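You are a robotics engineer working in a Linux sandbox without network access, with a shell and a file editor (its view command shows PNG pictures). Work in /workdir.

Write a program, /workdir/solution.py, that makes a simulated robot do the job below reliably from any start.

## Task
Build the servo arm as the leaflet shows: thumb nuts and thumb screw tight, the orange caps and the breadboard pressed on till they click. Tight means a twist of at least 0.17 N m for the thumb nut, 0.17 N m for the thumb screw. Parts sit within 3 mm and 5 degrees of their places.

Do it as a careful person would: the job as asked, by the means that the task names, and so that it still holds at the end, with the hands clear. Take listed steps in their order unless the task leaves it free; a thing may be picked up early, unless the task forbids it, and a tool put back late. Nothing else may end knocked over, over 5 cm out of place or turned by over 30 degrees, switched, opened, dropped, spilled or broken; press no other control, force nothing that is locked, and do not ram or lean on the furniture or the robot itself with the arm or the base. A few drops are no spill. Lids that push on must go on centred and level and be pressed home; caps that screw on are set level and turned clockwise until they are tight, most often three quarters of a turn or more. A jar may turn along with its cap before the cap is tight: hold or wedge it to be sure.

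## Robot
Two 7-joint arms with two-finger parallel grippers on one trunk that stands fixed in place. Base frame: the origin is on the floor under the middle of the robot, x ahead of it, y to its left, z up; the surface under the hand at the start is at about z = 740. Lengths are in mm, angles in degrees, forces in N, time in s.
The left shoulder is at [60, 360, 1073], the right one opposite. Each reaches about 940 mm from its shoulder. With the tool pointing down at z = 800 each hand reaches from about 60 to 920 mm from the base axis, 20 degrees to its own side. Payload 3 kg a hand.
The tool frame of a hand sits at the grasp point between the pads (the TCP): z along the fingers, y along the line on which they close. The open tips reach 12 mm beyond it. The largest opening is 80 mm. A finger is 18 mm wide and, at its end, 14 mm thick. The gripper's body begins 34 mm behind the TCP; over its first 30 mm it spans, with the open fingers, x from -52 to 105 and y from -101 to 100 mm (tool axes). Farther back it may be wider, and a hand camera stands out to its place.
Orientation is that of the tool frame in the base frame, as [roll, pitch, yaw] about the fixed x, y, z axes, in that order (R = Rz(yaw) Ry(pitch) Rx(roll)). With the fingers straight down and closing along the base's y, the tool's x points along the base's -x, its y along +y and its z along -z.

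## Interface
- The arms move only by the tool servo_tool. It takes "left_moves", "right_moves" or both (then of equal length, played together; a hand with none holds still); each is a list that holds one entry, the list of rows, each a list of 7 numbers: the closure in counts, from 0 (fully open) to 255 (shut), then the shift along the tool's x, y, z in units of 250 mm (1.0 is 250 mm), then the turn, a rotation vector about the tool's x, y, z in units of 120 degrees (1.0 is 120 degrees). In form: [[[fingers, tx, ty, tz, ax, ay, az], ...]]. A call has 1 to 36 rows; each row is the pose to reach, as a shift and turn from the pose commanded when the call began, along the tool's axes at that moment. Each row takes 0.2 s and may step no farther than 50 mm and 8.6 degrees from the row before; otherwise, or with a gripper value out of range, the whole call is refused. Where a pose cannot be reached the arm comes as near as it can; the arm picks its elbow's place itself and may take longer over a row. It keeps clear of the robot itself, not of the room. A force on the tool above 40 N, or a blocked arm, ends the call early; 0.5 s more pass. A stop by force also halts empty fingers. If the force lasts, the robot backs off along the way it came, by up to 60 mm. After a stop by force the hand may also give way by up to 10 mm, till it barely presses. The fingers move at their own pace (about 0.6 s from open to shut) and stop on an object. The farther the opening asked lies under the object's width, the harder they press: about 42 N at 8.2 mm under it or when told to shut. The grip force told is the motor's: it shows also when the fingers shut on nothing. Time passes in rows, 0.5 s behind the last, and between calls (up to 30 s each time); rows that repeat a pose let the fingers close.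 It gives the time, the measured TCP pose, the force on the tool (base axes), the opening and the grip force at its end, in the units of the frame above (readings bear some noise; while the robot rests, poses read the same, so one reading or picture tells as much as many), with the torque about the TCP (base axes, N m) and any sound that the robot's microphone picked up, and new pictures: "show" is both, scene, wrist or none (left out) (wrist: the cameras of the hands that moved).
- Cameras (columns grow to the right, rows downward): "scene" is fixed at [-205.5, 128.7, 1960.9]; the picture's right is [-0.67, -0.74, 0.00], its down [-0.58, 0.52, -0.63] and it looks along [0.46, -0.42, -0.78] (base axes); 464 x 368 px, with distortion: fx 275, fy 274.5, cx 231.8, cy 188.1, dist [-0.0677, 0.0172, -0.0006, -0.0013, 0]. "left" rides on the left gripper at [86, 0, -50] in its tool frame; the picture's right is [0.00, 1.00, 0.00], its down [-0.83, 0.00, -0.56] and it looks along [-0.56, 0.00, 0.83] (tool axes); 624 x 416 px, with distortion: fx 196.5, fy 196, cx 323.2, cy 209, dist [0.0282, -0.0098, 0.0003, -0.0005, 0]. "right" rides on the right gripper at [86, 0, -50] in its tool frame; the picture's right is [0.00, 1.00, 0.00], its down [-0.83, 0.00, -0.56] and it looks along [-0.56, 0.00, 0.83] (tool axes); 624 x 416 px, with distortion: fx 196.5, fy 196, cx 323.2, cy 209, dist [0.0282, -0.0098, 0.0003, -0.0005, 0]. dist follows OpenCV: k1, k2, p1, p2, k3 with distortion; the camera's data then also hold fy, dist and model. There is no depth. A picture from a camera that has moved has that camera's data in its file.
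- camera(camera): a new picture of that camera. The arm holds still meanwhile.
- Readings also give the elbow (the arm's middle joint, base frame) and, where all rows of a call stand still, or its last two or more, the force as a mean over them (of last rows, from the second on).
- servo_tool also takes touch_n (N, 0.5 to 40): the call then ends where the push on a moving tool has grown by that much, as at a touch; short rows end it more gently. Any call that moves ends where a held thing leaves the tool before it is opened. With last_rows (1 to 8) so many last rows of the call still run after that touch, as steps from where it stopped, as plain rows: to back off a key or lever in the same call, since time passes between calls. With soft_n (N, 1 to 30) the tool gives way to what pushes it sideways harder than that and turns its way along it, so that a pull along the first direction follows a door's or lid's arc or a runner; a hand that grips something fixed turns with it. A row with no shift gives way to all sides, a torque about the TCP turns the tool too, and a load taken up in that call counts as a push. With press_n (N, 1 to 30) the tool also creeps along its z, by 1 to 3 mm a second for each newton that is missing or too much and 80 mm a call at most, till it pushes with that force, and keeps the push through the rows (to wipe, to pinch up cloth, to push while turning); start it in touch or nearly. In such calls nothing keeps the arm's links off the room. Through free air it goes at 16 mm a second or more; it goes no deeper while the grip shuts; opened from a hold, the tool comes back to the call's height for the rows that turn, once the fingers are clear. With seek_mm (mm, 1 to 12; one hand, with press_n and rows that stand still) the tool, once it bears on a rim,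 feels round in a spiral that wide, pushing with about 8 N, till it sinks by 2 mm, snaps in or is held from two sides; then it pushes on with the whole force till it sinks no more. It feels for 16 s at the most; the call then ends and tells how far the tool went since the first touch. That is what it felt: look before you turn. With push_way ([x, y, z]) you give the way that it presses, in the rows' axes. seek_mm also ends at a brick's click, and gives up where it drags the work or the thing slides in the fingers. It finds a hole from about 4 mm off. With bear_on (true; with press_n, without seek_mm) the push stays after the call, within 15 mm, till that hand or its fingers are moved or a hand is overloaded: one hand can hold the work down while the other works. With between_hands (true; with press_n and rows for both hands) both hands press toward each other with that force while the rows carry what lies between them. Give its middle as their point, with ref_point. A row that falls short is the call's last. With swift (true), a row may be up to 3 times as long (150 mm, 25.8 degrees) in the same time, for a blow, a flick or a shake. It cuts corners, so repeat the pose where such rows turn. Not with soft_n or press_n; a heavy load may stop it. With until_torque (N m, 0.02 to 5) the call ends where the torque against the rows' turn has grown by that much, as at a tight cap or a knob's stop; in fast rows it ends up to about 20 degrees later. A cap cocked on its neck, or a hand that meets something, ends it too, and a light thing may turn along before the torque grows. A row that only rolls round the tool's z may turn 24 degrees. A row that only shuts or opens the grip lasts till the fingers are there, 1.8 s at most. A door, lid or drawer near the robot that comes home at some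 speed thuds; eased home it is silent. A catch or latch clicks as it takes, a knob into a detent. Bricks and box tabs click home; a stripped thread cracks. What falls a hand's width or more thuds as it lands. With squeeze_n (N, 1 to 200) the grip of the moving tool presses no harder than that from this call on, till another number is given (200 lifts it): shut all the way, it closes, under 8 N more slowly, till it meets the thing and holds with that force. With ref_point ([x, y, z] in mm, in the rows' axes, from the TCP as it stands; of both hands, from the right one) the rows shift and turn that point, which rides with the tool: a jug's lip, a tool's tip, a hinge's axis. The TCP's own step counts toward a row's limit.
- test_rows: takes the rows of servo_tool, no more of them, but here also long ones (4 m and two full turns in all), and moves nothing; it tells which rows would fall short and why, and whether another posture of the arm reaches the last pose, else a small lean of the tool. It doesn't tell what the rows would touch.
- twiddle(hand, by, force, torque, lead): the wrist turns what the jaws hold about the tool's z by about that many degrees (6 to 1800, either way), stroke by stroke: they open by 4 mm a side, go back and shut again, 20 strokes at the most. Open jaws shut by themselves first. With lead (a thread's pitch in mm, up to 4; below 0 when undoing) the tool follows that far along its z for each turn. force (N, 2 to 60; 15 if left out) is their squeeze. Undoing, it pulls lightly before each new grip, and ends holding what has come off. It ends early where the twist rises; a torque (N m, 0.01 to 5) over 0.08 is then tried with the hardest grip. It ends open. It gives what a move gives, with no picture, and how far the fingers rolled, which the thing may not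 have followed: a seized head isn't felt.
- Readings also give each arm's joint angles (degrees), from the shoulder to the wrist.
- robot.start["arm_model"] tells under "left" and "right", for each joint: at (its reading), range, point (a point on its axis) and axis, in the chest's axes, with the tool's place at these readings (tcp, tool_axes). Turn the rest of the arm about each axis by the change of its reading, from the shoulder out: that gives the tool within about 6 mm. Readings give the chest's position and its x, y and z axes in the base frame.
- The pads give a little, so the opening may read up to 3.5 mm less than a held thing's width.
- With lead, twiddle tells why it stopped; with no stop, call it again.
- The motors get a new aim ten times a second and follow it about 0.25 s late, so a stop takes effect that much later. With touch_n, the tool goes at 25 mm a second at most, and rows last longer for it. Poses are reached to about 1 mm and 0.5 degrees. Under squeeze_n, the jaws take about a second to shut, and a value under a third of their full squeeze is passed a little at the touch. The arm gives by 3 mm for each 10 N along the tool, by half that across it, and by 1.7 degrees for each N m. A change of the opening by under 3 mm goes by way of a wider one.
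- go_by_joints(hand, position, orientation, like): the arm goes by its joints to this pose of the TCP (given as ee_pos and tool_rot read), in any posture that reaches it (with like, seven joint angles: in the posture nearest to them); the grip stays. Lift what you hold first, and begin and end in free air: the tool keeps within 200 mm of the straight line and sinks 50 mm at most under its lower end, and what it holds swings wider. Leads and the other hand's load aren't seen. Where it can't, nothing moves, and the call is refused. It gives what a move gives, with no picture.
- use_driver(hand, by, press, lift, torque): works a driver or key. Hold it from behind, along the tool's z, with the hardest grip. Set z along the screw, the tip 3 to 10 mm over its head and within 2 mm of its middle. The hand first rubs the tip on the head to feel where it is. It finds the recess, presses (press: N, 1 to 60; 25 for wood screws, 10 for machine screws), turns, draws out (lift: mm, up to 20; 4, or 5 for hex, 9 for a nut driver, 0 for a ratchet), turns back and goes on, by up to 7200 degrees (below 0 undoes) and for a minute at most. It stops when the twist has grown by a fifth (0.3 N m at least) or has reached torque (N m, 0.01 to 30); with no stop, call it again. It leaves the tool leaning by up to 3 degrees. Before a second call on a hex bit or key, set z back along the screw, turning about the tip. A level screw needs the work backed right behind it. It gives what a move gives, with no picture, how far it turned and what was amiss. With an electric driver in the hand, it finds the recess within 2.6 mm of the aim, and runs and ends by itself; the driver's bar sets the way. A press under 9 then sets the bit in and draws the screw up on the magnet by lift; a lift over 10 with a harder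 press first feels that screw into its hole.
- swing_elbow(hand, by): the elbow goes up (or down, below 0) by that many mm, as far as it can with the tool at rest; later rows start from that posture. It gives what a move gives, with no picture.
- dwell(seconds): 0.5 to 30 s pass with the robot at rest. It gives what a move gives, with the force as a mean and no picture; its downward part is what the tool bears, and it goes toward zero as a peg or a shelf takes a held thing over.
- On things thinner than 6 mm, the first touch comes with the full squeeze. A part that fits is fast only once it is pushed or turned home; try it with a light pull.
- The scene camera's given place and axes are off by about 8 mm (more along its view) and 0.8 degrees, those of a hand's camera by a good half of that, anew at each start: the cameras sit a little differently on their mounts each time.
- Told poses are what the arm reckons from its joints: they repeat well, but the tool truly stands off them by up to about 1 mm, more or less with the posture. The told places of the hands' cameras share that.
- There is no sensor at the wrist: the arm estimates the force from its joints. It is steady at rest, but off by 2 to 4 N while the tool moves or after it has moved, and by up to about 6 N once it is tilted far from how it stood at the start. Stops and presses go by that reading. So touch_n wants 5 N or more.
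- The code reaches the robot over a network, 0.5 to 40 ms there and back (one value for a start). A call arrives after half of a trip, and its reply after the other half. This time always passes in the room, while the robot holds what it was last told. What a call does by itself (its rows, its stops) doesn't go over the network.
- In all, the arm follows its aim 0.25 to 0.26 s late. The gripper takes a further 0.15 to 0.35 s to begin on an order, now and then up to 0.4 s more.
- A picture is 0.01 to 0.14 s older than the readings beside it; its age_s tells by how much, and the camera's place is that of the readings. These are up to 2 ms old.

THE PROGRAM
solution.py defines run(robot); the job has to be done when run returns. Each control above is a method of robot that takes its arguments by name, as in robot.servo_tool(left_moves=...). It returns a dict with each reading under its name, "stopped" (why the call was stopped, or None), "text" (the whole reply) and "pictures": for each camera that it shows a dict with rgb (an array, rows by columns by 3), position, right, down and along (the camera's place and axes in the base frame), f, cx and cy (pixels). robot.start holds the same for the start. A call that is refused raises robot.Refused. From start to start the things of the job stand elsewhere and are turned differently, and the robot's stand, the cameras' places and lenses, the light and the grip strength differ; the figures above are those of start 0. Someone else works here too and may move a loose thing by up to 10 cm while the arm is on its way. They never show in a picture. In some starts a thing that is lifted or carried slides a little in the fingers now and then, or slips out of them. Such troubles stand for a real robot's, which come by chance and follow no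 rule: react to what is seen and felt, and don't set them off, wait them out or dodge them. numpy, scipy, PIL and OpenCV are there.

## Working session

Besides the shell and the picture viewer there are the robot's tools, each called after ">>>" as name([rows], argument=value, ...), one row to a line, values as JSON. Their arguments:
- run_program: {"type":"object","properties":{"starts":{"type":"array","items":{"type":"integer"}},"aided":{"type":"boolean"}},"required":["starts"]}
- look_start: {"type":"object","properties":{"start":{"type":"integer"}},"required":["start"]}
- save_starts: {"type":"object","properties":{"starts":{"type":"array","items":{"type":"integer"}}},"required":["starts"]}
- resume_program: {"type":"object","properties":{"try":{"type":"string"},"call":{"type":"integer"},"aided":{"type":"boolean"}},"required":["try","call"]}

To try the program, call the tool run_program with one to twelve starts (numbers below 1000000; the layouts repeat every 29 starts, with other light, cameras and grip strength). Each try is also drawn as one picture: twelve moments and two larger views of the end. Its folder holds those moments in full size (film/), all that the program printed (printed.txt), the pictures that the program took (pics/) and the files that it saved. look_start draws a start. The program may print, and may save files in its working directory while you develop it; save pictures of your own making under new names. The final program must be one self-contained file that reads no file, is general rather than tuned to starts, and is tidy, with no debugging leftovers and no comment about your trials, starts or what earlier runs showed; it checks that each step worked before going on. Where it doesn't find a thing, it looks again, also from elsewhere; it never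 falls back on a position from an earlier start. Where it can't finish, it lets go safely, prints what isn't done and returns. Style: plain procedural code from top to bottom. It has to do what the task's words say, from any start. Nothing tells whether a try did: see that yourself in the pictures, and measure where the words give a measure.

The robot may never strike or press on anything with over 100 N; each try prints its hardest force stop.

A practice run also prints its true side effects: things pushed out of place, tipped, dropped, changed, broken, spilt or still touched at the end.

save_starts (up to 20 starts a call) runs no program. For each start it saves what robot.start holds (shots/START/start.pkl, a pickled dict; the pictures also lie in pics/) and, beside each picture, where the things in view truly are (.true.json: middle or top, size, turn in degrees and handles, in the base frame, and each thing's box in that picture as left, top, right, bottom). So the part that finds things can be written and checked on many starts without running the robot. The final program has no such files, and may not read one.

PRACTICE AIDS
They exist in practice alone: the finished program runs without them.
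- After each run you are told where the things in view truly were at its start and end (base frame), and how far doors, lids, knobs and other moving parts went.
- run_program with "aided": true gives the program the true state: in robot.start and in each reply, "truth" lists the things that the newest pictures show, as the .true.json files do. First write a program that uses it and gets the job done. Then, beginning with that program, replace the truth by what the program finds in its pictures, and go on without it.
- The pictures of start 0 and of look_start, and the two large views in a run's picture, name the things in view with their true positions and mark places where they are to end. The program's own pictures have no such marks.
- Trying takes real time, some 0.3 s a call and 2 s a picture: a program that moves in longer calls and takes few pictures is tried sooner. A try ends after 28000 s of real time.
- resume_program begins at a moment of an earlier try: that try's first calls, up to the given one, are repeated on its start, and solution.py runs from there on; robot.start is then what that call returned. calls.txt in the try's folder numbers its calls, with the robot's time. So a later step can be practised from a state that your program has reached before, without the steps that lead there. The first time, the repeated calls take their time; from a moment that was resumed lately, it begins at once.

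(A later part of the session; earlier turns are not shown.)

```bash
cd /workdir/runs; ls; cat ../dev/dv.py; grep -n "===" 023_start1/log.txt; tail -150 023_start1/log.txt | cut -c1-260
```

```text
002_start1
004_start0
005_start0
006_start0
007_start0
008_start0
009_start0
009_start12
009_start17
009_start22
009_start24
009_start27
009_start3
009_start7
010_start0
011_start0
012_start0
013_start0
014_start0
015_start0
016_start0
017_start0
018_start0
019_start0
020_start0
021_start0
022_start0
023_start1
023_start2
023_start3
023_start4
import sys; sys.path.insert(0,'/workdir/dev')
import core as C, numpy as np, cv2, pickle
from core import *
np.set_printoptions(precision=2,suppress=True,linewidth=200)
FLIP=np.diag([-1.,1,-1,1])
def load_survey(s,run='009'):
    S=pickle.load(open(f'/workdir/runs/{run}_start{s}/shots.pkl','rb')); C.reading={'left_gripper_width':80,'right_gripper_width':80}; C.mounts={}; P=[]; T={}
    for p in S:
        H=np.eye(4); H[:3,:3]=p['R']; H[:3,3]=p['tcp']; H=H@FLIP
        cam=np.eye(4); cam[:3,:3]=np.array([p['right'],p['down'],p['along']]).T; cam[:3,3]=p['position']
        C.mounts.setdefault(p['cam'],inv(H)@cam); q=prepare(p,p['cam'],H); q['tag']=p['tag']; P.append(q)
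        for t in p['truth'] or []: T[(t['name'],round(t['centre'][0]/20),round(t['centre'][1]/20))]=t
    return P,list(T.values())
def overlay(pic,sights,shifts,s=3,crop=None,gain=1.0):
    im=cv2.resize(np.clip(255*(pic['image']/255*gain)**0.75,0,255).astype(np.uint8),None,fx=s,fy=s,interpolation=cv2.INTER_CUBIC)
    for seen in sights:
        if seen['picture'] is not pic or len(seen['points'])<5: continue
        _,px,n,_=outline_in_picture(seen,shifts); d,st=nearest_edges(pic,px,n,1.5)
        for p,dd,ss in zip(px,d,st): cv2.circle(im,(int((p.real+.5)*s),int((p.imag+.5)*s)),1,(0,255,0) if abs(dd)<.8 and ss>4 else (255,0,0),-1)
    if crop: x0,y0,x1,y1=crop; im=im[y0*s:y1*s,x0*s:x1*s]
    return im[::-1,::-1]
def save(n,im): cv2.imwrite('/workdir/view/'+n,np.ascontiguousarray(im[:,:,::-1]))
17:=== survey call 28 t 39 real 117
29:=== base call 38 t 82 real 159
53:=== counterweight call 61 t 114 real 200
78:=== counterweight call 84 t 142 real 239
99:=== sleeve call 103 t 168 real 276
123:=== sleeve call 125 t 198 real 312
166:=== glide post call 166 t 258 real 393
186:=== mount call 184 t 282 real 424
212:=== pan servo call 208 t 316 real 470
248:=== clamp call 240 t 352 real 526
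305:=== thumb nut call 291 t 460 real 788
379:=== thumb nut call 361 t 592 real 1090
404:=== horn call 384 t 621 real 1134
448:=== boom call 426 t 672 real 1211
510:=== thumb screw call 482 t 783 real 1549
532:=== claw servo call 502 t 809 real 1595
565:=== right claw finger call 533 t 844 real 1655
585:=== left claw finger call 551 t 868 real 1695
609:=== cover call 573 t 896 real 1747
635:=== cap call 596 t 926 real 1813
702:=== cap call 644 t 986 real 2020
734:=== breadboard call 673 t 1024 real 2118
  LOOK 554 dz-0.11 mat748.5 SUB cover 0.69 d[0.1 -0.1 -0.3]; T-cover[-0.8 -0.6 -0.5]0 1.6s
  555 move      r n5 [695.2 -307.6 797.9] y90 e[0.5 -0.0 -0.1] 0.6 F[0.3 0.8 -0.9] Tz-0.10 w53.9/0.0 t874 1.6s 
  556 move      r n5 [695.2 -307.6 772.9] y90 e[0.1 -0.5 0.5] 0.4 F[0.0 -0.3 -0.2] Tz-0.07 w53.9/0.1 t876 1.4s {'touch_n': 10}
  557 move      r n2 [695.2 -307.6 769.9] y90 e[-0.1 -0.0 -0.2] 0.4 F[0.6 -0.8 0.2] Tz-0.06 w53.9/0.1 t877 0.8s 
  558 pick      r n4 [695.1 -307.6 769.7] y90 e[0.1 0.0 0.0] 0.0 F[-0.2 -0.5 0.0] Tz-0.07 w45.3/33.8 t878 2.5s 
  559 move      r n6 [695.2 -307.6 884.3] y90 e[0.1 0.1 -0.3] 0.1 F[-0.4 0.1 -1.6] Tz0.07 w45.3/33.8 t880 3.0s 
  560 move      r n7 [768.3 -131.0 884.3] y90 e[-0.0 -0.0 0.1] 0.3 F[-0.6 -0.4 -1.8] Tz-0.15 w45.3/33.7 t882 3.0s 
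  LOOK 561 dz-0.01 mat748.4 SUB base 0.86 d[0.2 0.2 0.0]; boom:61; right:17; left :60; HELD cover 0.88 d[0.3 0.0 0.3] r[-0.1 -0.6 0.0]; claw :22; thumb:6; T-base[-0.7 0.1 -0.4]1; T-cover[0.3 -0.2 -1.0]-0 2.4s
  562 move      r n3 [768.6 -131.4 862.0] y90 e[0.3 -0.2 0.2] 0.5 F[0.4 -0.1 -0.3] Tz-0.14 w45.3/33.7 t884 2.3s 
  LOOK 563 dz-0.11 mat748.3 SUB base 0.87 d[0.2 -0.3 -0.1]; boom:79; right:20; left :56; HELD cover 0.83 d[0.1 0.0 0.1] r[0.0 -0.1 -0.0]; thumb:13; T-base[-1.0 -0.1 -0.5]1; T-cover[-0.2 -0.2 -0.9]0 tilt1 2.3s
  564 move      r n2 [768.2 -131.7 855.9] y90 e[0.5 0.2 -0.1] 0.1 F[0.3 -0.7 -0.2] Tz-0.09 w45.3/34.1 t886 2.1s 
  565 insert    r n1 [768.4 -131.6 855.9] y90 e[0.3 0.0 -0.1] 0.1 F[0.7 -1.8 -0.5] Tz-0.09 w45.3/33.9 t887 1.4s 
  566 insert    r n1 [768.4 -131.6 855.9] y90 e[-0.5 -0.7 0.3] 0.2 F[-2.0 -0.9 -0.7] Tz-0.18 w45.3/34.3 t888 1.1s 
  567 insert    r n1 [768.1 -131.9 856.0] y90 e[-0.1 1.1 0.1] 0.0 F[-0.4 0.0 0.5] Tz-0.20 w45.3/34.1 t889 1.0s 
  568 insert    r n1 [768.2 -131.4 855.9] y90 e[-0.2 -0.8 -0.1] 0.3 F[0.6 -1.0 -0.5] Tz-0.18 w45.3/33.6 t889 1.3s 
  569 move      r n4 [768.0 -132.2 850.9] y90 e[-0.1 0.4 -0.2] 0.0 F[0.4 0.0 -0.4] Tz-0.23 w45.3/33.6 t891 3.9s 
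  570 move      r n3 [767.9 -131.8 839.6] y90 e[0.7 -0.1 2.0] 0.1 F[-0.9 -1.3 1.1] Tz-0.13 w45.3/33.9 t892 6.2s {'touch_n': 10}
  571 let_go    r n3 [768.6 -131.9 841.6] y90 e[-0.3 0.1 -2.3] 0.0 F[-0.9 -0.4 -1.1] Tz-0.09 w54.2/0.1 t894 5.2s 
  572 move      r n6 [768.3 -131.8 879.3] y90 e[-0.4 0.2 0.5] 0.1 F[-0.5 -0.6 -1.4] Tz-0.02 w54.2/0.1 t895 1.7s 
  LOOK 573 dz0.06 mat748.4 SUB base 0.89 d[-0.1 0.3 -0.0]; boom:85; right:18; left :71; SUB cover 0.83 d[-0.0 0.1 -0.0]; claw :36; thumb:19; T-base[-0.8 0.0 -0.4]1; T-cover[-0.6 0.7 -0.5]-0 2.3s
=== cover call 573 t 896 real 1747
  REL base [768.2 -20.0 748.6] -90.5 boom [57.7 1.0 61.9 0.3]; clamp [-20.5 -0.4 37.9 -0.6]; mount [-20.8 0.0 32.9 0.2]; counte [-125.2 -0.3 29.0 -0.0]; counte [-125.0 -0.1 9.0 0.0]; pan se [-20.6 -0.2 11.9 0.2]; right  [145.7 -11.7 73.9 0.3]; left c [145.7 14
  574 move      r n8 [688.2 -247.5 867.0] y30 e[-0.2 -0.1 0.6] 0.5 F[0.6 -1.6 -1.3] Tz-0.31 w80.0/0.0 t899 2.9s 
  575 move      r n3 [688.2 -247.5 815.9] y30 e[-0.3 -0.1 -0.7] 0.4 F[-0.9 0.0 -0.5] Tz-0.12 w80.0/0.1 t900 1.8s 
  LOOK 576 dz-0.12 mat748.3 base:86; SUB cap 0.91 d[0.5 0.1 0.0]; T-cap[-0.3 -0.5 -0.7]0 2.1s
  577 move      r n5 [688.7 -247.5 793.8] y30 e[-0.5 0.3 -0.6] 0.1 F[-0.2 0.4 -1.4] Tz-0.02 w21.7/0.1 t903 1.9s 
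  578 move      r n5 [688.7 -247.5 768.8] y30 e[0.1 0.6 1.1] 0.1 F[-1.2 -0.7 -0.1] Tz-0.10 w21.7/0.0 t905 2.2s {'touch_n': 10}
  579 move      r n2 [688.7 -247.5 765.8] y30 e[0.3 -0.4 -0.3] 0.1 F[-0.8 0.0 -0.8] Tz-0.11 w21.7/0.1 t906 1.1s 
  580 pick      r n1 [688.8 -247.6 765.7] y30 e[0.2 -0.3 -0.2] 0.1 F[-0.7 -0.3 -1.0] Tz-0.09 w21.7/0.1 t907 1.0s 
  581 pick      r n1 [688.8 -247.6 765.7] y30 e[-0.7 0.1 -0.4] 0.5 F[-1.7 0.2 1.6] Tz-0.13 w21.7/0.0 t908 0.9s 
  582 pick      r n1 [688.5 -247.5 765.6] y30 e[0.5 0.2 0.2] 0.3 F[0.8 -0.2 1.3] Tz-0.08 w21.7/0.1 t908 0.8s 
  583 pick      r n4 [689.0 -247.3 765.8] y30 e[0.1 0.0 0.0] 0.0 F[0.1 -0.3 0.2] Tz-0.11 w13.0/33.4 t910 2.5s 
  584 move      r n7 [689.1 -247.3 888.4] y30 e[0.1 -0.9 0.0] 0.1 F[-0.2 0.0 -0.1] Tz-0.15 w13.0/33.6 t912 3.4s 
  585 move      r n5 [757.5 -131.0 888.4] y30 e[0.7 0.2 0.1] 0.1 F[-0.4 -2.3 -1.0] Tz-0.30 w13.0/33.7 t914 3.2s 
  LOOK 586 dz-0.14 mat748.1 SUB base 0.57 d[-0.1 -0.1 -0.3]; boom:64; clamp:87; mount:22; right:20; left :73; cover:73; claw :36; thumb:16; glide:83; HELD cap 0.67 d[2.9 0.0 -0.3] r[0.1 -9.6 0.0]; T-base[-0.3 0.1 -0.7]0 3.2s
  587 move      r n3 [757.1 -130.8 866.7] y30 e[0.5 0.2 0.1] 0.3 F[0.4 -0.9 -1.7] Tz-0.34 w13.0/33.8 t916 2.8s 
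  LOOK 588 dz0.07 mat748.2 SUB base 0.71 d[0.0 -0.1 -0.1]; boom:59; clamp:80; mount:30; right:25; left :77; cover:58; claw :49; thumb:12; glide:77; HELD cap 0.76 d[-0.0 0.0 -0.0] r[0.0 0.1 0.0]; T-base[-0.4 0.1 -0.6]0 2.7s
  589 move      r n2 [756.8 -130.8 860.8] y30 e[0.1 -0.4 -0.3] 0.2 F[0.3 -1.3 0.0] Tz-0.24 w13.0/33.9 t918 2.4s 
  590 insert    r n1 [756.9 -130.9 860.7] y30 e[-0.4 0.3 0.1] 0.2 F[1.5 -0.5 -0.3] Tz-0.23 w13.0/34.0 t919 1.4s 
  591 insert    r n1 [756.7 -130.7 860.8] y30 e[-0.1 0.0 0.1] 0.2 F[1.6 -1.4 0.0] Tz-0.25 w13.0/33.7 t920 1.3s 
  592 move      r n4 [756.6 -130.7 855.8] y30 e[0.3 0.2 1.1] 0.1 F[-0.2 -0.2 1.4] Tz-0.12 w13.0/34.0 t921 5.3s 
    ! 593 servo_tool heard: snap | stopped in row 6 (right hand): TOUCH
  593 move      r n7 [756.9 -130.5 836.3] y30 e[-0.1 1.0 12.8] 0.1 F[-1.3 1.4 1.4] Tz-0.14 w13.0/33.3 t923 13.9s {'touch_n': 15}
  594 let_go    r n3 [756.8 -129.5 849.1] y30 e[-0.1 -1.7 0.0] 0.5 F[1.2 -0.5 -0.8] Tz-0.20 w22.0/0.1 t924 5.2s 
  595 move      r n6 [756.7 -131.2 889.1] y30 e[0.4 0.8 -0.4] 0.1 F[1.5 0.0 -1.4] Tz-0.23 w22.0/0.1 t926 1.8s 
  LOOK 596 dz0.00 mat748.2 SUB base 0.66 d[-0.2 -0.3 0.1]; boom:54; clamp:81; right:22; left :16; cover:57; claw :22; thumb:13; SUB cap 0.22 d[-0.2 0.0 0.3]; T-base[-0.7 0.3 -0.6]0 2.1s
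=== cap call 596 t 926 real 1813
  REL base [768.3 -19.7 748.4] -90.7 boom [57.7 0.8 61.9 0.8]; clamp [-20.5 -0.2 37.9 -0.3]; mount [-20.8 0.0 32.9 0.2]; counte [-125.2 -0.3 29.0 -0.0]; counte [-125.0 -0.1 9.0 0.0]; pan se [-20.6 -0.2 11.9 0.2]; right  [145.8 -11.1 73.9 0.8]; left c [145.6 15
  597 move      r n5 [619.2 -304.3 870.3] y15 e[0.5 0.4 1.2] 0.3 F[-0.2 -0.8 -0.4] Tz-0.11 w80.0/0.0 t929 2.4s 
  598 move      r n3 [619.2 -304.3 815.7] y15 e[-0.7 -0.7 0.2] 0.3 F[-0.2 0.0 -1.0] Tz-0.17 w80.0/0.0 t931 1.8s 
  LOOK 599 dz0.00 mat748.2 SUB cap 0.88 d[1.2 -0.2 0.0]; T-cap[-0.6 -0.4 -0.8]0 1.8s
  600 move      r n5 [620.4 -304.4 793.7] y15 e[0.3 -0.5 -0.2] 0.3 F[-0.5 1.8 1.3] Tz-0.11 w21.4/0.0 t933 1.7s 
  601 move      r n5 [620.4 -304.4 768.7] y15 e[0.3 0.3 -0.4] 0.4 F[-1.1 -0.4 0.1] Tz-0.12 w21.4/0.1 t935 1.8s {'touch_n': 10}
  602 move      r n2 [620.4 -304.4 765.7] y15 e[0.2 0.3 0.8] 0.3 F[-0.2 0.0 -0.6] Tz-0.13 w21.4/0.0 t936 1.1s 
  603 pick      r n4 [620.6 -304.1 766.5] y15 e[0.0 0.0 0.0] 0.0 F[0.6 0.9 -0.4] Tz-0.16 w12.7/34.2 t938 2.5s 
  604 move      r n7 [620.6 -304.1 889.1] y15 e[-0.7 0.0 -0.8] 0.1 F[0.6 -1.2 -1.3] Tz-0.19 w12.7/33.8 t939 3.7s 
  605 move      r n8 [781.8 -131.1 889.1] y15 e[0.2 -0.1 1.0] 0.2 F[-1.3 0.2 0.1] Tz-0.09 w12.7/34.0 t942 4.4s 
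  LOOK 606 dz-0.21 mat748.0 SUB base 0.70 d[-0.1 -1.0 0.0]; boom:53; clamp:82; mount:2; right:18; left :18; cover:53; claw :24; thumb:8; cap:9; HELD cap 0.52 d[5.5 -0.0 -1.5] r[-0.0 -17.4 0.0]; T-base[-0.6 0.1 -0.8]0 3.1s
    ! 607 servo_tool right hand out of reach, approached as far as the arm can: row 3 (row 3: the arm is stretched; short by 4.0 mm and 4.0 degrees)
  607 move      r n3 [781.5 -130.7 869.0] y15 e[-0.9 -0.8 4.4] 4.0 F[0.0 -0.1 -1.4] Tz-0.13 w12.7/33.6 t945 4.1s 
  LOOK 608 dz0.10 mat748.1 SUB base 0.88 d[0.1 0.1 0.1]; boom:51; clamp:62; mount:78; right:18; left :26; cover:62; claw :26; thumb:3; cap:20; HELD cap 0.58 d[0.0 0.1 0.0] r[0.1 -0.1 0.0]; T-base[-0.6 -0.0 -0.7]0 3.3s
    ! 609 servo_tool right hand out of reach, approached as far as the arm can: row 1 (row 1: the arm is stretched; short by 5.0 mm and 2.0 degrees)
  609 move      r n3 [781.7 -130.8 863.0] y15 e[-1.1 -1.1 10.5] 3.7 F[0.3 -1.3 -0.5] Tz-0.14 w12.7/34.1 t947 2.8s 
    ! 610 servo_tool right hand out of reach, approached as far as the arm can: row 1 (row 1: the arm is stretched; short by 7.0 mm and 3.0 degrees)
  610 insert    r n1 [781.4 -131.1 866.2] y15 e[-1.3 -0.8 6.9] 2.5 F[1.3 -0.9 -0.4] Tz-0.14 w12.7/34.3 t948 1.3s 
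    ! 611 servo_tool right hand out of reach, approached as far as the arm can: row 1 (row 1: the arm is stretched; short by 6.0 mm and 2.0 degrees)
  611 insert    r n1 [781.2 -131.1 866.1] y15 e[-1.1 -0.8 5.9] 2.4 F[0.2 -0.2 -0.8] Tz-0.14 w12.7/33.9 t948 1.3s 
    ! 612 servo_tool right hand out of reach, approached as far as the arm can: row 1 (row 1: the arm is stretched; short by 6.0 mm and 2.0 degrees)
  612 insert    r n1 [781.2 -131.1 865.7] y15 e[-1.0 -0.8 6.5] 2.4 F[0.6 0.0 -0.9] Tz-0.13 w12.7/34.2 t949 1.2s 
    ! 613 servo_tool right hand out of reach, approached as far as the arm can: row 1 (row 1: the arm is stretched; short by 6.0 mm and 2.0 degrees)
  613 insert    r n1 [781.3 -131.1 865.8] y15 e[-2.5 -0.6 5.1] 2.2 F[0.1 -2.5 -1.6] Tz-0.23 w12.7/33.6 t950 1.3s 
  614 move      r n9 [778.8 -131.7 858.0] y15 e[-0.1 -0.3 0.6] 0.2 F[0.6 -0.1 -0.2] Tz-0.25 w12.7/34.0 t952 4.3s 
    ! 615 servo_tool stopped in row 6 (right hand): TOUCH
  615 move      r n7 [778.7 -132.0 838.5] y15 e[1.0 0.3 19.3] 0.4 F[1.2 -0.4 2.0] Tz-0.20 w12.7/33.8 t954 10.9s {'touch_n': 15}
  616 move      r n2 [779.7 -131.7 867.0] y15 e[-1.1 -1.1 -1.1] 0.7 F[-0.7 0.0 -1.4] Tz-0.26 w12.7/34.2 t955 5.1s 
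    ! 617 servo_tool right hand out of reach, approached as far as the arm can: row 1 (row 1: the arm is stretched; short by 5.0 mm and 3.0 degrees)
  617 move      r n1 [781.7 -130.8 869.0] y15 e[-3.2 -2.0 -2.9] 3.3 F[-0.1 -1.0 -1.2] Tz-0.27 w12.7/33.8 t955 1.4s 
  LOOK 618 dz-0.14 mat748.0 SUB base 0.87 d[0.0 0.3 -0.2]; boom:67; clamp:66; mount:76; right:24; left :12; cover:69; claw :28; thumb:11; cap:22; HELD cap 0.55 d[-0.0 -0.0 0.0] r[0.0 0.0 0.0]; T-base[-0.3 -0.0 -0.8]0 3.1s
    ! 619 servo_tool right hand out of reach, approached as far as the arm can: row 1 (row 1: the arm is stretched; short by 4.0 mm and 3.0 degrees)
  619 move      r n2 [781.0 -131.0 862.9] y15 e[-2.5 -1.8 3.2] 3.4 F[-0.8 -0.4 -0.4] Tz-0.22 w12.7/34.3 t957 2.5s 
    ! 620 servo_tool right hand out of reach, approached as far as the arm can: row 1 (row 1: the arm is stretched; short by 3.0 mm and 2.0 degrees)
  620 insert    r n1 [780.2 -131.5 863.8] y15 e[-2.4 -0.4 2.1] 1.9 F[0.6 -1.7 -0.8] Tz-0.20 w12.7/33.7 t958 1.8s 
    ! 621 servo_tool right hand out of reach, approached as far as the arm can: row 1 (row 1: the arm is stretched; short by 4.0 mm and 2.0 degrees)
  621 insert    r n1 [780.0 -131.3 863.8] y15 e[-2.8 -1.5 1.6] 2.0 F[-0.2 0.0 0.3] Tz-0.20 w12.7/33.8 t959 1.4s 
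    ! 622 servo_tool right hand out of reach, approached as far as the arm can: row 1 (row 1: the arm is stretched; short by 4.0 mm and 2.0 degrees)
  622 insert    r n1 [779.8 -131.5 863.6] y15 e[-3.8 -1.5 0.5] 1.5 F[-0.7 -1.9 0.3] Tz-0.19 w12.7/34.3 t960 2.5s 
    ! 623 servo_tool right hand out of reach, approached as far as the arm can: row 1 (row 1: the arm is stretched; short by 4.0 mm and 1.0 degrees)
  623 insert    r n1 [779.5 -131.6 863.2] y15 e[-3.4 -1.2 1.8] 1.7 F[0.3 -1.6 -0.1] Tz-0.21 w12.7/34.4 t961 1.7s 
  624 move      r n6 [776.1 -132.8 857.9] y15 e[-0.1 -0.1 0.6] 0.0 F[-0.8 -1.1 -0.2] Tz-0.06 w12.7/34.3 t962 6.4s 
    ! 625 servo_tool stopped in row 6 (right hand): TOUCH
  625 move      r n8 [776.0 -132.9 836.4] y15 e[0.4 0.1 21.4] 0.5 F[-1.1 -0.4 3.0] Tz-0.01 w12.7/33.9 t964 18.4s {'touch_n': 18}
  626 move      r n2 [776.4 -132.8 866.9] y15 e[0.0 -0.3 -0.8] 0.4 F[-0.9 -0.5 -0.9] Tz-0.10 w12.7/33.3 t965 5.1s 
    ! 627 servo_tool right hand out of reach, approached as far as the arm can: row 1 (row 1: the arm is stretched; short by 6.0 mm and 2.0 degrees)
  627 move      r n1 [781.0 -131.0 868.9] y15 e[-5.5 -2.8 -2.4] 2.2 F[-0.2 0.5 -0.1] Tz-0.12 w12.7/34.0 t966 2.1s 
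  LOOK 628 dz0.03 mat748.0 SUB base 0.89 d[-0.1 -0.1 0.1]; boom:64; clamp:70; mount:75; right:24; left :11; cover:63; claw :26; thumb:6; cap:31; HELD cap 0.61 d[-2.4 0.0 1.5] r[0.1 6.8 0.0]; T-base[-0.4 0.0 -0.8]0 3.6s
  629 move      r n2 [780.7 -131.0 861.0] y15 e[-0.1 0.0 -0.5] 0.3 F[-0.8 -0.6 0.6] Tz-0.02 w12.7/34.0 t968 3.9s 
  630 move      r n4 [780.6 -131.0 856.0] y15 e[0.1 0.0 0.1] 0.0 F[0.7 -0.8 0.4] Tz-0.06 w12.7/33.7 t970 5.9s 
    ! 631 servo_tool stopped in row 8 (right hand): TOUCH
  631 move      r n8 [780.7 -131.0 832.5] y15 e[0.9 0.5 18.3] 0.7 F[-1.9 -0.2 2.7] Tz-0.15 w12.7/34.2 t972 19.1s {'touch_n': 21}
  632 move      r n2 [781.6 -130.5 865.0] y15 e[-1.0 -0.1 -2.7] 0.7 F[-1.7 -1.2 -0.1] Tz-0.18 w12.7/34.2 t973 6.8s 
  633 move      r n1 [780.7 -131.0 867.0] y15 e[-0.1 0.5 0.4] 0.2 F[-1.1 -1.1 -0.3] Tz-0.17 w12.7/34.5 t973 1.7s 
  LOOK 634 dz-0.02 mat748.0 SUB base 0.90 d[-0.3 -0.2 0.1]; boom:64; clamp:72; mount:64; right:20; left :10; cover:68; claw :32; thumb:10; cap:23; HELD cap 0.65 d[0.0 0.0 0.0] r[0.1 -0.1 0.0]; T-base[-0.7 0.3 -0.8]0 3.4s
  635 move      r n2 [780.8 -130.6 860.9] y15 e[0.0 -0.4 0.3] 0.7 F[-0.6 -1.7 0.1] Tz-0.11 w12.7/33.7 t976 3.0s 
  636 insert    r n1 [780.8 -130.8 861.0] y15 e[0.2 -0.3 0.2] 0.2 F[-0.8 -1.1 0.0] Tz-0.03 w12.7/34.1 t976 1.4s 
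  637 insert    r n1 [780.9 -130.8 861.0] y15 e[0.0 -0.2 0.1] 0.1 F[-0.5 -0.7 -0.3] Tz-0.04 w12.7/33.6 t977 1.4s 
  638 insert    r n1 [780.8 -130.8 861.0] y15 e[0.6 0.5 -0.8] 0.1 F[-0.1 -0.3 -0.7] Tz-0.03 w12.7/33.6 t978 1.5s 
  639 insert    r n1 [781.0 -130.5 860.7] y15 e[-0.8 0.0 0.1] 0.1 F[-0.1 -2.0 -0.6] Tz-0.12 w12.7/34.1 t979 1.7s 
  640 move      r n4 [780.2 -130.5 855.9] y15 e[0.7 -0.3 0.2] 0.1 F[0.0 -0.3 0.6] Tz-0.03 w12.7/34.0 t980 6.0s 
    ! 641 servo_tool heard: snap | stopped in row 9 (right hand): TOUCH
  641 move      r n9 [780.9 -130.8 830.4] y15 e[1.3 0.2 18.9] 0.8 F[-0.7 -1.1 3.9] Tz-0.03 w12.7/33.7 t982 22.9s {'touch_n': 24}
  642 let_go    r n3 [782.2 -130.6 849.3] y15 e[-1.2 0.0 -0.7] 0.7 F[0.2 -2.1 0.6] Tz-0.10 w22.0/0.5 t984 10.1s 
  643 move      r n6 [781.0 -130.6 888.6] y15 e[0.1 0.6 -0.3] 0.1 F[-0.4 0.1 -0.5] Tz-0.18 w21.7/0.0 t985 5.3s 
  LOOK 644 dz-0.18 mat747.8 SUB base 0.89 d[-0.2 0.2 0.1]; boom:63; clamp:55; mount:75; right:20; left :17; cover:60; claw :38; thumb:5; cap:38; SUB cap 0.77 d[0.1 -0.4 -0.1]; T-base[-0.5 0.5 -1.0]0 2.7s
=== cap call 644 t 986 real 2020
  REL base [768.5 -19.5 748.0] -90.6 boom [57.5 0.5 61.8 0.4]; clamp [-20.5 0.0 37.9 -0.4]; mount [-20.9 0.6 32.9 -0.2]; counte [-125.2 -0.3 29.0 -0.0]; counte [-125.0 -0.1 9.0 0.0]; pan se [-20.7 0.4 11.9 -0.2]; right  [145.5 -11.9 73.8 0.4]; left c [145.5 14
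  645 move      r n3 [781.0 -130.0 937.8] y15 e[-0.2 0.2 0.3] 0.0 F[-0.2 -1.1 0.1] Tz-0.16 w21.7/0.1 t988 2.2s 
  646 move      r n9 [560.0 -430.0 937.8] y0 e[1.0 0.6 -0.5] 0.3 F[1.0 0.4 -1.3] Tz0.03 w21.7/0.0 t991 4.3s 
  647 move      l n11 [623.7 257.4 900.0] y-82 e[-0.3 0.1 0.2] 0.2 F[1.5 0.0 -1.8] Tz0.03 w80.0/0.0 t994 3.9s 
  648 move      l n5 [623.7 257.4 814.8] y-82 e[-0.4 0.1 0.4] 0.1 F[1.3 -0.4 0.0] Tz0.11 w80.0/0.1 t995 2.0s 
  LOOK 649 dz0.30 mat748.1 SUB breadboard 0.81 d[1.9 1.6 -0.0]; T-bread[0.5 -1.3 -0.4]0 2.2s
  650 move      l n5 [625.5 255.7 793.1] y-82 e[0.1 0.2 -0.2] 0.4 F[2.6 -0.6 -0.6] Tz0.16 w43.1/0.1 t998 2.0s 
  651 move      l n5 [625.5 255.7 768.1] y-82 e[0.6 -0.3 0.8] 0.1 F[1.8 -0.1 -0.8] Tz0.02 w43.1/0.0 t999 1.7s {'touch_n': 10}
  652 move      l n2 [625.5 255.7 765.1] y-82 e[0.1 0.5 -0.7] 0.1 F[1.8 1.6 -0.8] Tz0.07 w43.1/0.2 t1000 1.1s 
  653 pick      l n1 [625.6 255.9 764.9] y-82 e[-0.1 0.3 -0.5] 0.1 F[1.8 1.9 -0.7] Tz0.06 w43.1/0.1 t1001 0.8s 
  654 pick      l n1 [625.5 255.9 764.9] y-82 e[-0.4 0.2 0.5] 0.1 F[2.2 0.9 -0.5] Tz0.00 w43.1/0.1 t1002 0.9s 
  655 pick      l n1 [625.4 255.8 765.2] y-82 e[0.2 -1.0 0.4] 0.5 F[1.7 -0.9 0.2] Tz-0.04 w43.1/0.2 t1002 1.0s 
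  656 pick      l n1 [625.6 255.4 765.2] y-82 e[-0.1 0.1 -0.3] 0.4 F[3.2 -0.2 -0.7] Tz-0.03 w43.1/0.0 t1003 1.0s 
  657 pick      l n4 [625.5 255.5 764.9] y-82 e[-0.2 0.5 -0.4] 0.0 F[3.2 1.0 -0.9] Tz0.01 w34.7/34.2 t1005 3.2s 
  658 move      l n6 [625.3 256.0 874.5] y-82 e[-0.1 -0.3 0.3] 0.1 F[2.6 0.7 -1.8] Tz-0.10 w34.7/34.0 t1006 4.2s 
  659 move      l n8 [771.8 104.2 874.5] y-91 e[-0.2 -0.6 1.2] 0.5 F[1.4 -0.9 -2.7] Tz0.27 w34.7/34.1 t1009 6.0s 
  660 move      l n2 [771.8 104.2 852.7] y-91 e[-0.4 0.2 -0.2] 0.2 F[2.5 1.2 -1.4] Tz0.09 w34.7/33.8 t1010 2.1s 
  LOOK 661 dz0.72 mat748.8 SUB base 0.77 d[-1.1 -1.7 0.2]; count:68; count:69; HELD breadboard 0.70 d[-0.0 0.2 0.6] r[0.1 0.8 -0.1]; thumb:12; T-base[-0.3 -0.0 0.0]1; T-bread[0.5 -1.8 -0.8]0 3.1s
  662 move      l n3 [769.6 105.5 830.8] y-90 e[0.7 -0.5 0.4] 0.1 F[1.4 0.7 -1.2] Tz0.02 w34.7/34.0 t1012 3.3s 
  LOOK 663 dz0.35 mat749.2 SUB base 0.77 d[-0.1 -0.2 -0.2]; boom:70; clamp:38; count:83; count:72; HELD breadboard 0.78 d[0.4 -0.1 0.4] r[-0.3 -1.0 -0.1]; pan s:22; horn:48; thumb:10; T-base[-0.4 0.1 0.4]0; T-bread[0.4 -1.3 0.1]-1 tilt1 3.3s
  664 move      l n2 [769.8 105.7 824.7] y-90 e[-0.5 0.1 0.1] 0.2 F[1.8 -0.4 -1.9] Tz0.13 w34.7/33.7 t1014 2.7s 
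  665 insert    l n1 [769.7 105.7 824.8] y-90 e[-0.4 0.1 -0.1] 0.2 F[1.5 -0.5 -2.0] Tz0.14 w34.7/34.4 t1014 2.3s 
  666 insert    l n1 [769.7 105.7 824.7] y-90 e[0.3 -0.7 -0.5] 0.3 F[2.2 -0.2 -1.0] Tz0.20 w34.7/34.4 t1015 1.9s 
  667 insert    l n1 [769.9 105.5 824.6] y-90 e[-0.4 0.5 -0.3] 0.5 F[1.3 -0.3 -1.2] Tz0.14 w34.7/34.0 t1016 1.7s 
  668 insert    l n1 [769.7 105.8 824.6] y-90 e[1.1 -0.2 0.5] 0.1 F[0.8 -1.0 -1.4] Tz0.14 w34.7/33.4 t1017 1.7s 
  669 move      l n5 [770.8 105.6 819.7] y-90 e[-0.5 -0.3 -0.0] 0.0 F[3.0 -1.2 -1.2] Tz0.18 w34.7/34.0 t1018 6.1s 
    ! 670 servo_tool heard: snap | stopped in row 6 (left hand): TOUCH
  670 move      l n7 [770.3 105.3 799.7] y-90 e[-0.2 -0.7 14.0] 0.1 F[-0.7 -2.3 0.2] Tz0.07 w34.7/33.7 t1020 19.3s {'touch_n': 15}
  671 let_go    l n3 [770.1 104.6 813.7] y-90 e[0.5 1.3 -0.3] 0.5 F[1.5 0.0 -1.4] Tz0.05 w42.5/0.0 t1021 8.4s 
  672 move      l n6 [770.6 105.9 853.4] y-90 e[0.0 0.2 -0.6] 0.1 F[1.0 0.7 -0.8] Tz-0.05 w42.5/0.1 t1023 2.7s 
  LOOK 673 dz-0.03 mat749.1 SUB base 0.76 d[-0.2 0.0 -0.2]; boom:80; clamp:89; count:81; count:73; SUB breadboard 0.79 d[-0.1 0.4 -0.1]; pan s:70; horn:60; thumb:14; thumb:88; T-base[-0.4 0.3 0.3]0; T-bread[0.3 0.1 -0.1]-1 3.1s
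=== breadboard call 673 t 1024 real 2118
  REL base [768.6 -19.7 749.3] -90.8 boom [57.5 0.7 61.8 -0.0]; clamp [-20.6 -0.0 37.9 -0.4]; mount [-20.9 0.6 32.9 -0.2]; counte [-125.4 -0.5 28.9 -0.0]; counte [-124.7 -0.3 9.1 0.0]; breadb [-124.8 0.0 49.0 0.0]; pan se [-20.7 0.3 11.9 -0.2]; right  [145.4 -
  674 move      l n5 [770.6 106.0 939.1] y-90 e[-0.2 0.4 0.4] 0.1 F[1.2 0.0 -2.1] Tz0.15 w42.5/0.0 t1026 3.4s 
  675 move      l n12 [560.0 430.0 939.1] y0 e[-0.7 -0.5 -2.4] 0.5 F[1.8 -0.1 -1.9] Tz-0.14 w42.5/0.1 t1029 4.8s 
DONE
```

```bash
cd /workdir/runs/023_start1; ls; ls film; cat printed.txt | tail -5; ls /workdir/view /workdir/dev; cat ../../dev/ov.py; cat ../../dev/tr.py
```

```text
calls.txt
film
film.png
log.txt
ov
pics
printed.txt
solution.py
00_0s.png
01_36s.png
02_99s.png
03_140s.png
04_194s.png
05_270s.png
06_333s.png
07_462s.png
08_632s.png
09_782s.png
10_913s.png
11_1029s.png
/workdir/dev:
__pycache__
ba.py
cal.py
ckpt
core.py
dv.py
fake.py
g6.py
geo.py
gfit.pkl
gfit.py
gmodels.py
go.sh
hs.py
mk.sh
mv.py
ov.py
plantest.py
relook.py
src
tr.py
v6.py

/workdir/view:
leaf0.png
leaf1.png
leaf2.png
left.png
m.png
right.png
s0.png
s1.png
s2.png
s3.png
s4.png
scene.png
import sys,glob; sys.path.insert(0,'/workdir/dev')
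from dv import *
def one(run,n,s=3,box=(190,130,450,330),dots=True):
    pre,pic,rd,hand,parts,place=pickle.load(open(f'/workdir/runs/{run}/ov/{n}.pkl','rb')); C.reading=rd; C.mounts=pickle.loads(pre)[3]
    p=prepare(pic,hand,place); S=[sighting(p,q['kind'],q['pose'],[],[o for o in parts if o is not q],230) for q in parts] if dots else []
    im=overlay(p,S,{},s,box,1.15).copy(); cv2.putText(im,str(n),(5,20),0,.7,(255,255,0),2); return im
if __name__=='__main__':
    run=sys.argv[1]; a=sys.argv[2:]; dots='-n' not in a; wide='-w' in a; zoom='-z' in a; a=[x for x in a if x[0]!='-']
    kw=dict(s=2,box=(120,60,520,340)) if wide else dict(s=5,box=(245,185,400,315)) if zoom else {}
    I=[one(run,n,dots=dots,**kw) for n in a]; I+=[I[0]*0]*(len(I)%2)
    save('m.png',np.vstack([np.hstack(I[k:k+2]) for k in range(0,len(I),2)]))
import sys,glob,os; sys.path.insert(0,'/workdir/dev')
from dv import *
run=sys.argv[1]; lo,hi=int(sys.argv[2]),int(sys.argv[3]); names=sys.argv[4:]
for n in sorted(int(os.path.basename(f)[:-4]) for f in glob.glob(f'/workdir/runs/{run}/ov/*.pkl')):
    if lo<=n<=hi:
        pre,pic,rd,hand,parts,place=pickle.load(open(f'/workdir/runs/{run}/ov/{n}.pkl','rb'))
        h=[p['kind'] for p in parts if p['state']=='held']
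        print(n,hand[0],h,' | '.join(f"{k} {t['centre'][0]:.0f},{t['centre'][1]:.0f},{t['centre'][2]:.0f} y{t['yaw']:.0f}"+(f" t{t['tilt']}" if t['tilt'] else '') for k in names for t in rd.get('truth') or [] if k in t['name']))
```

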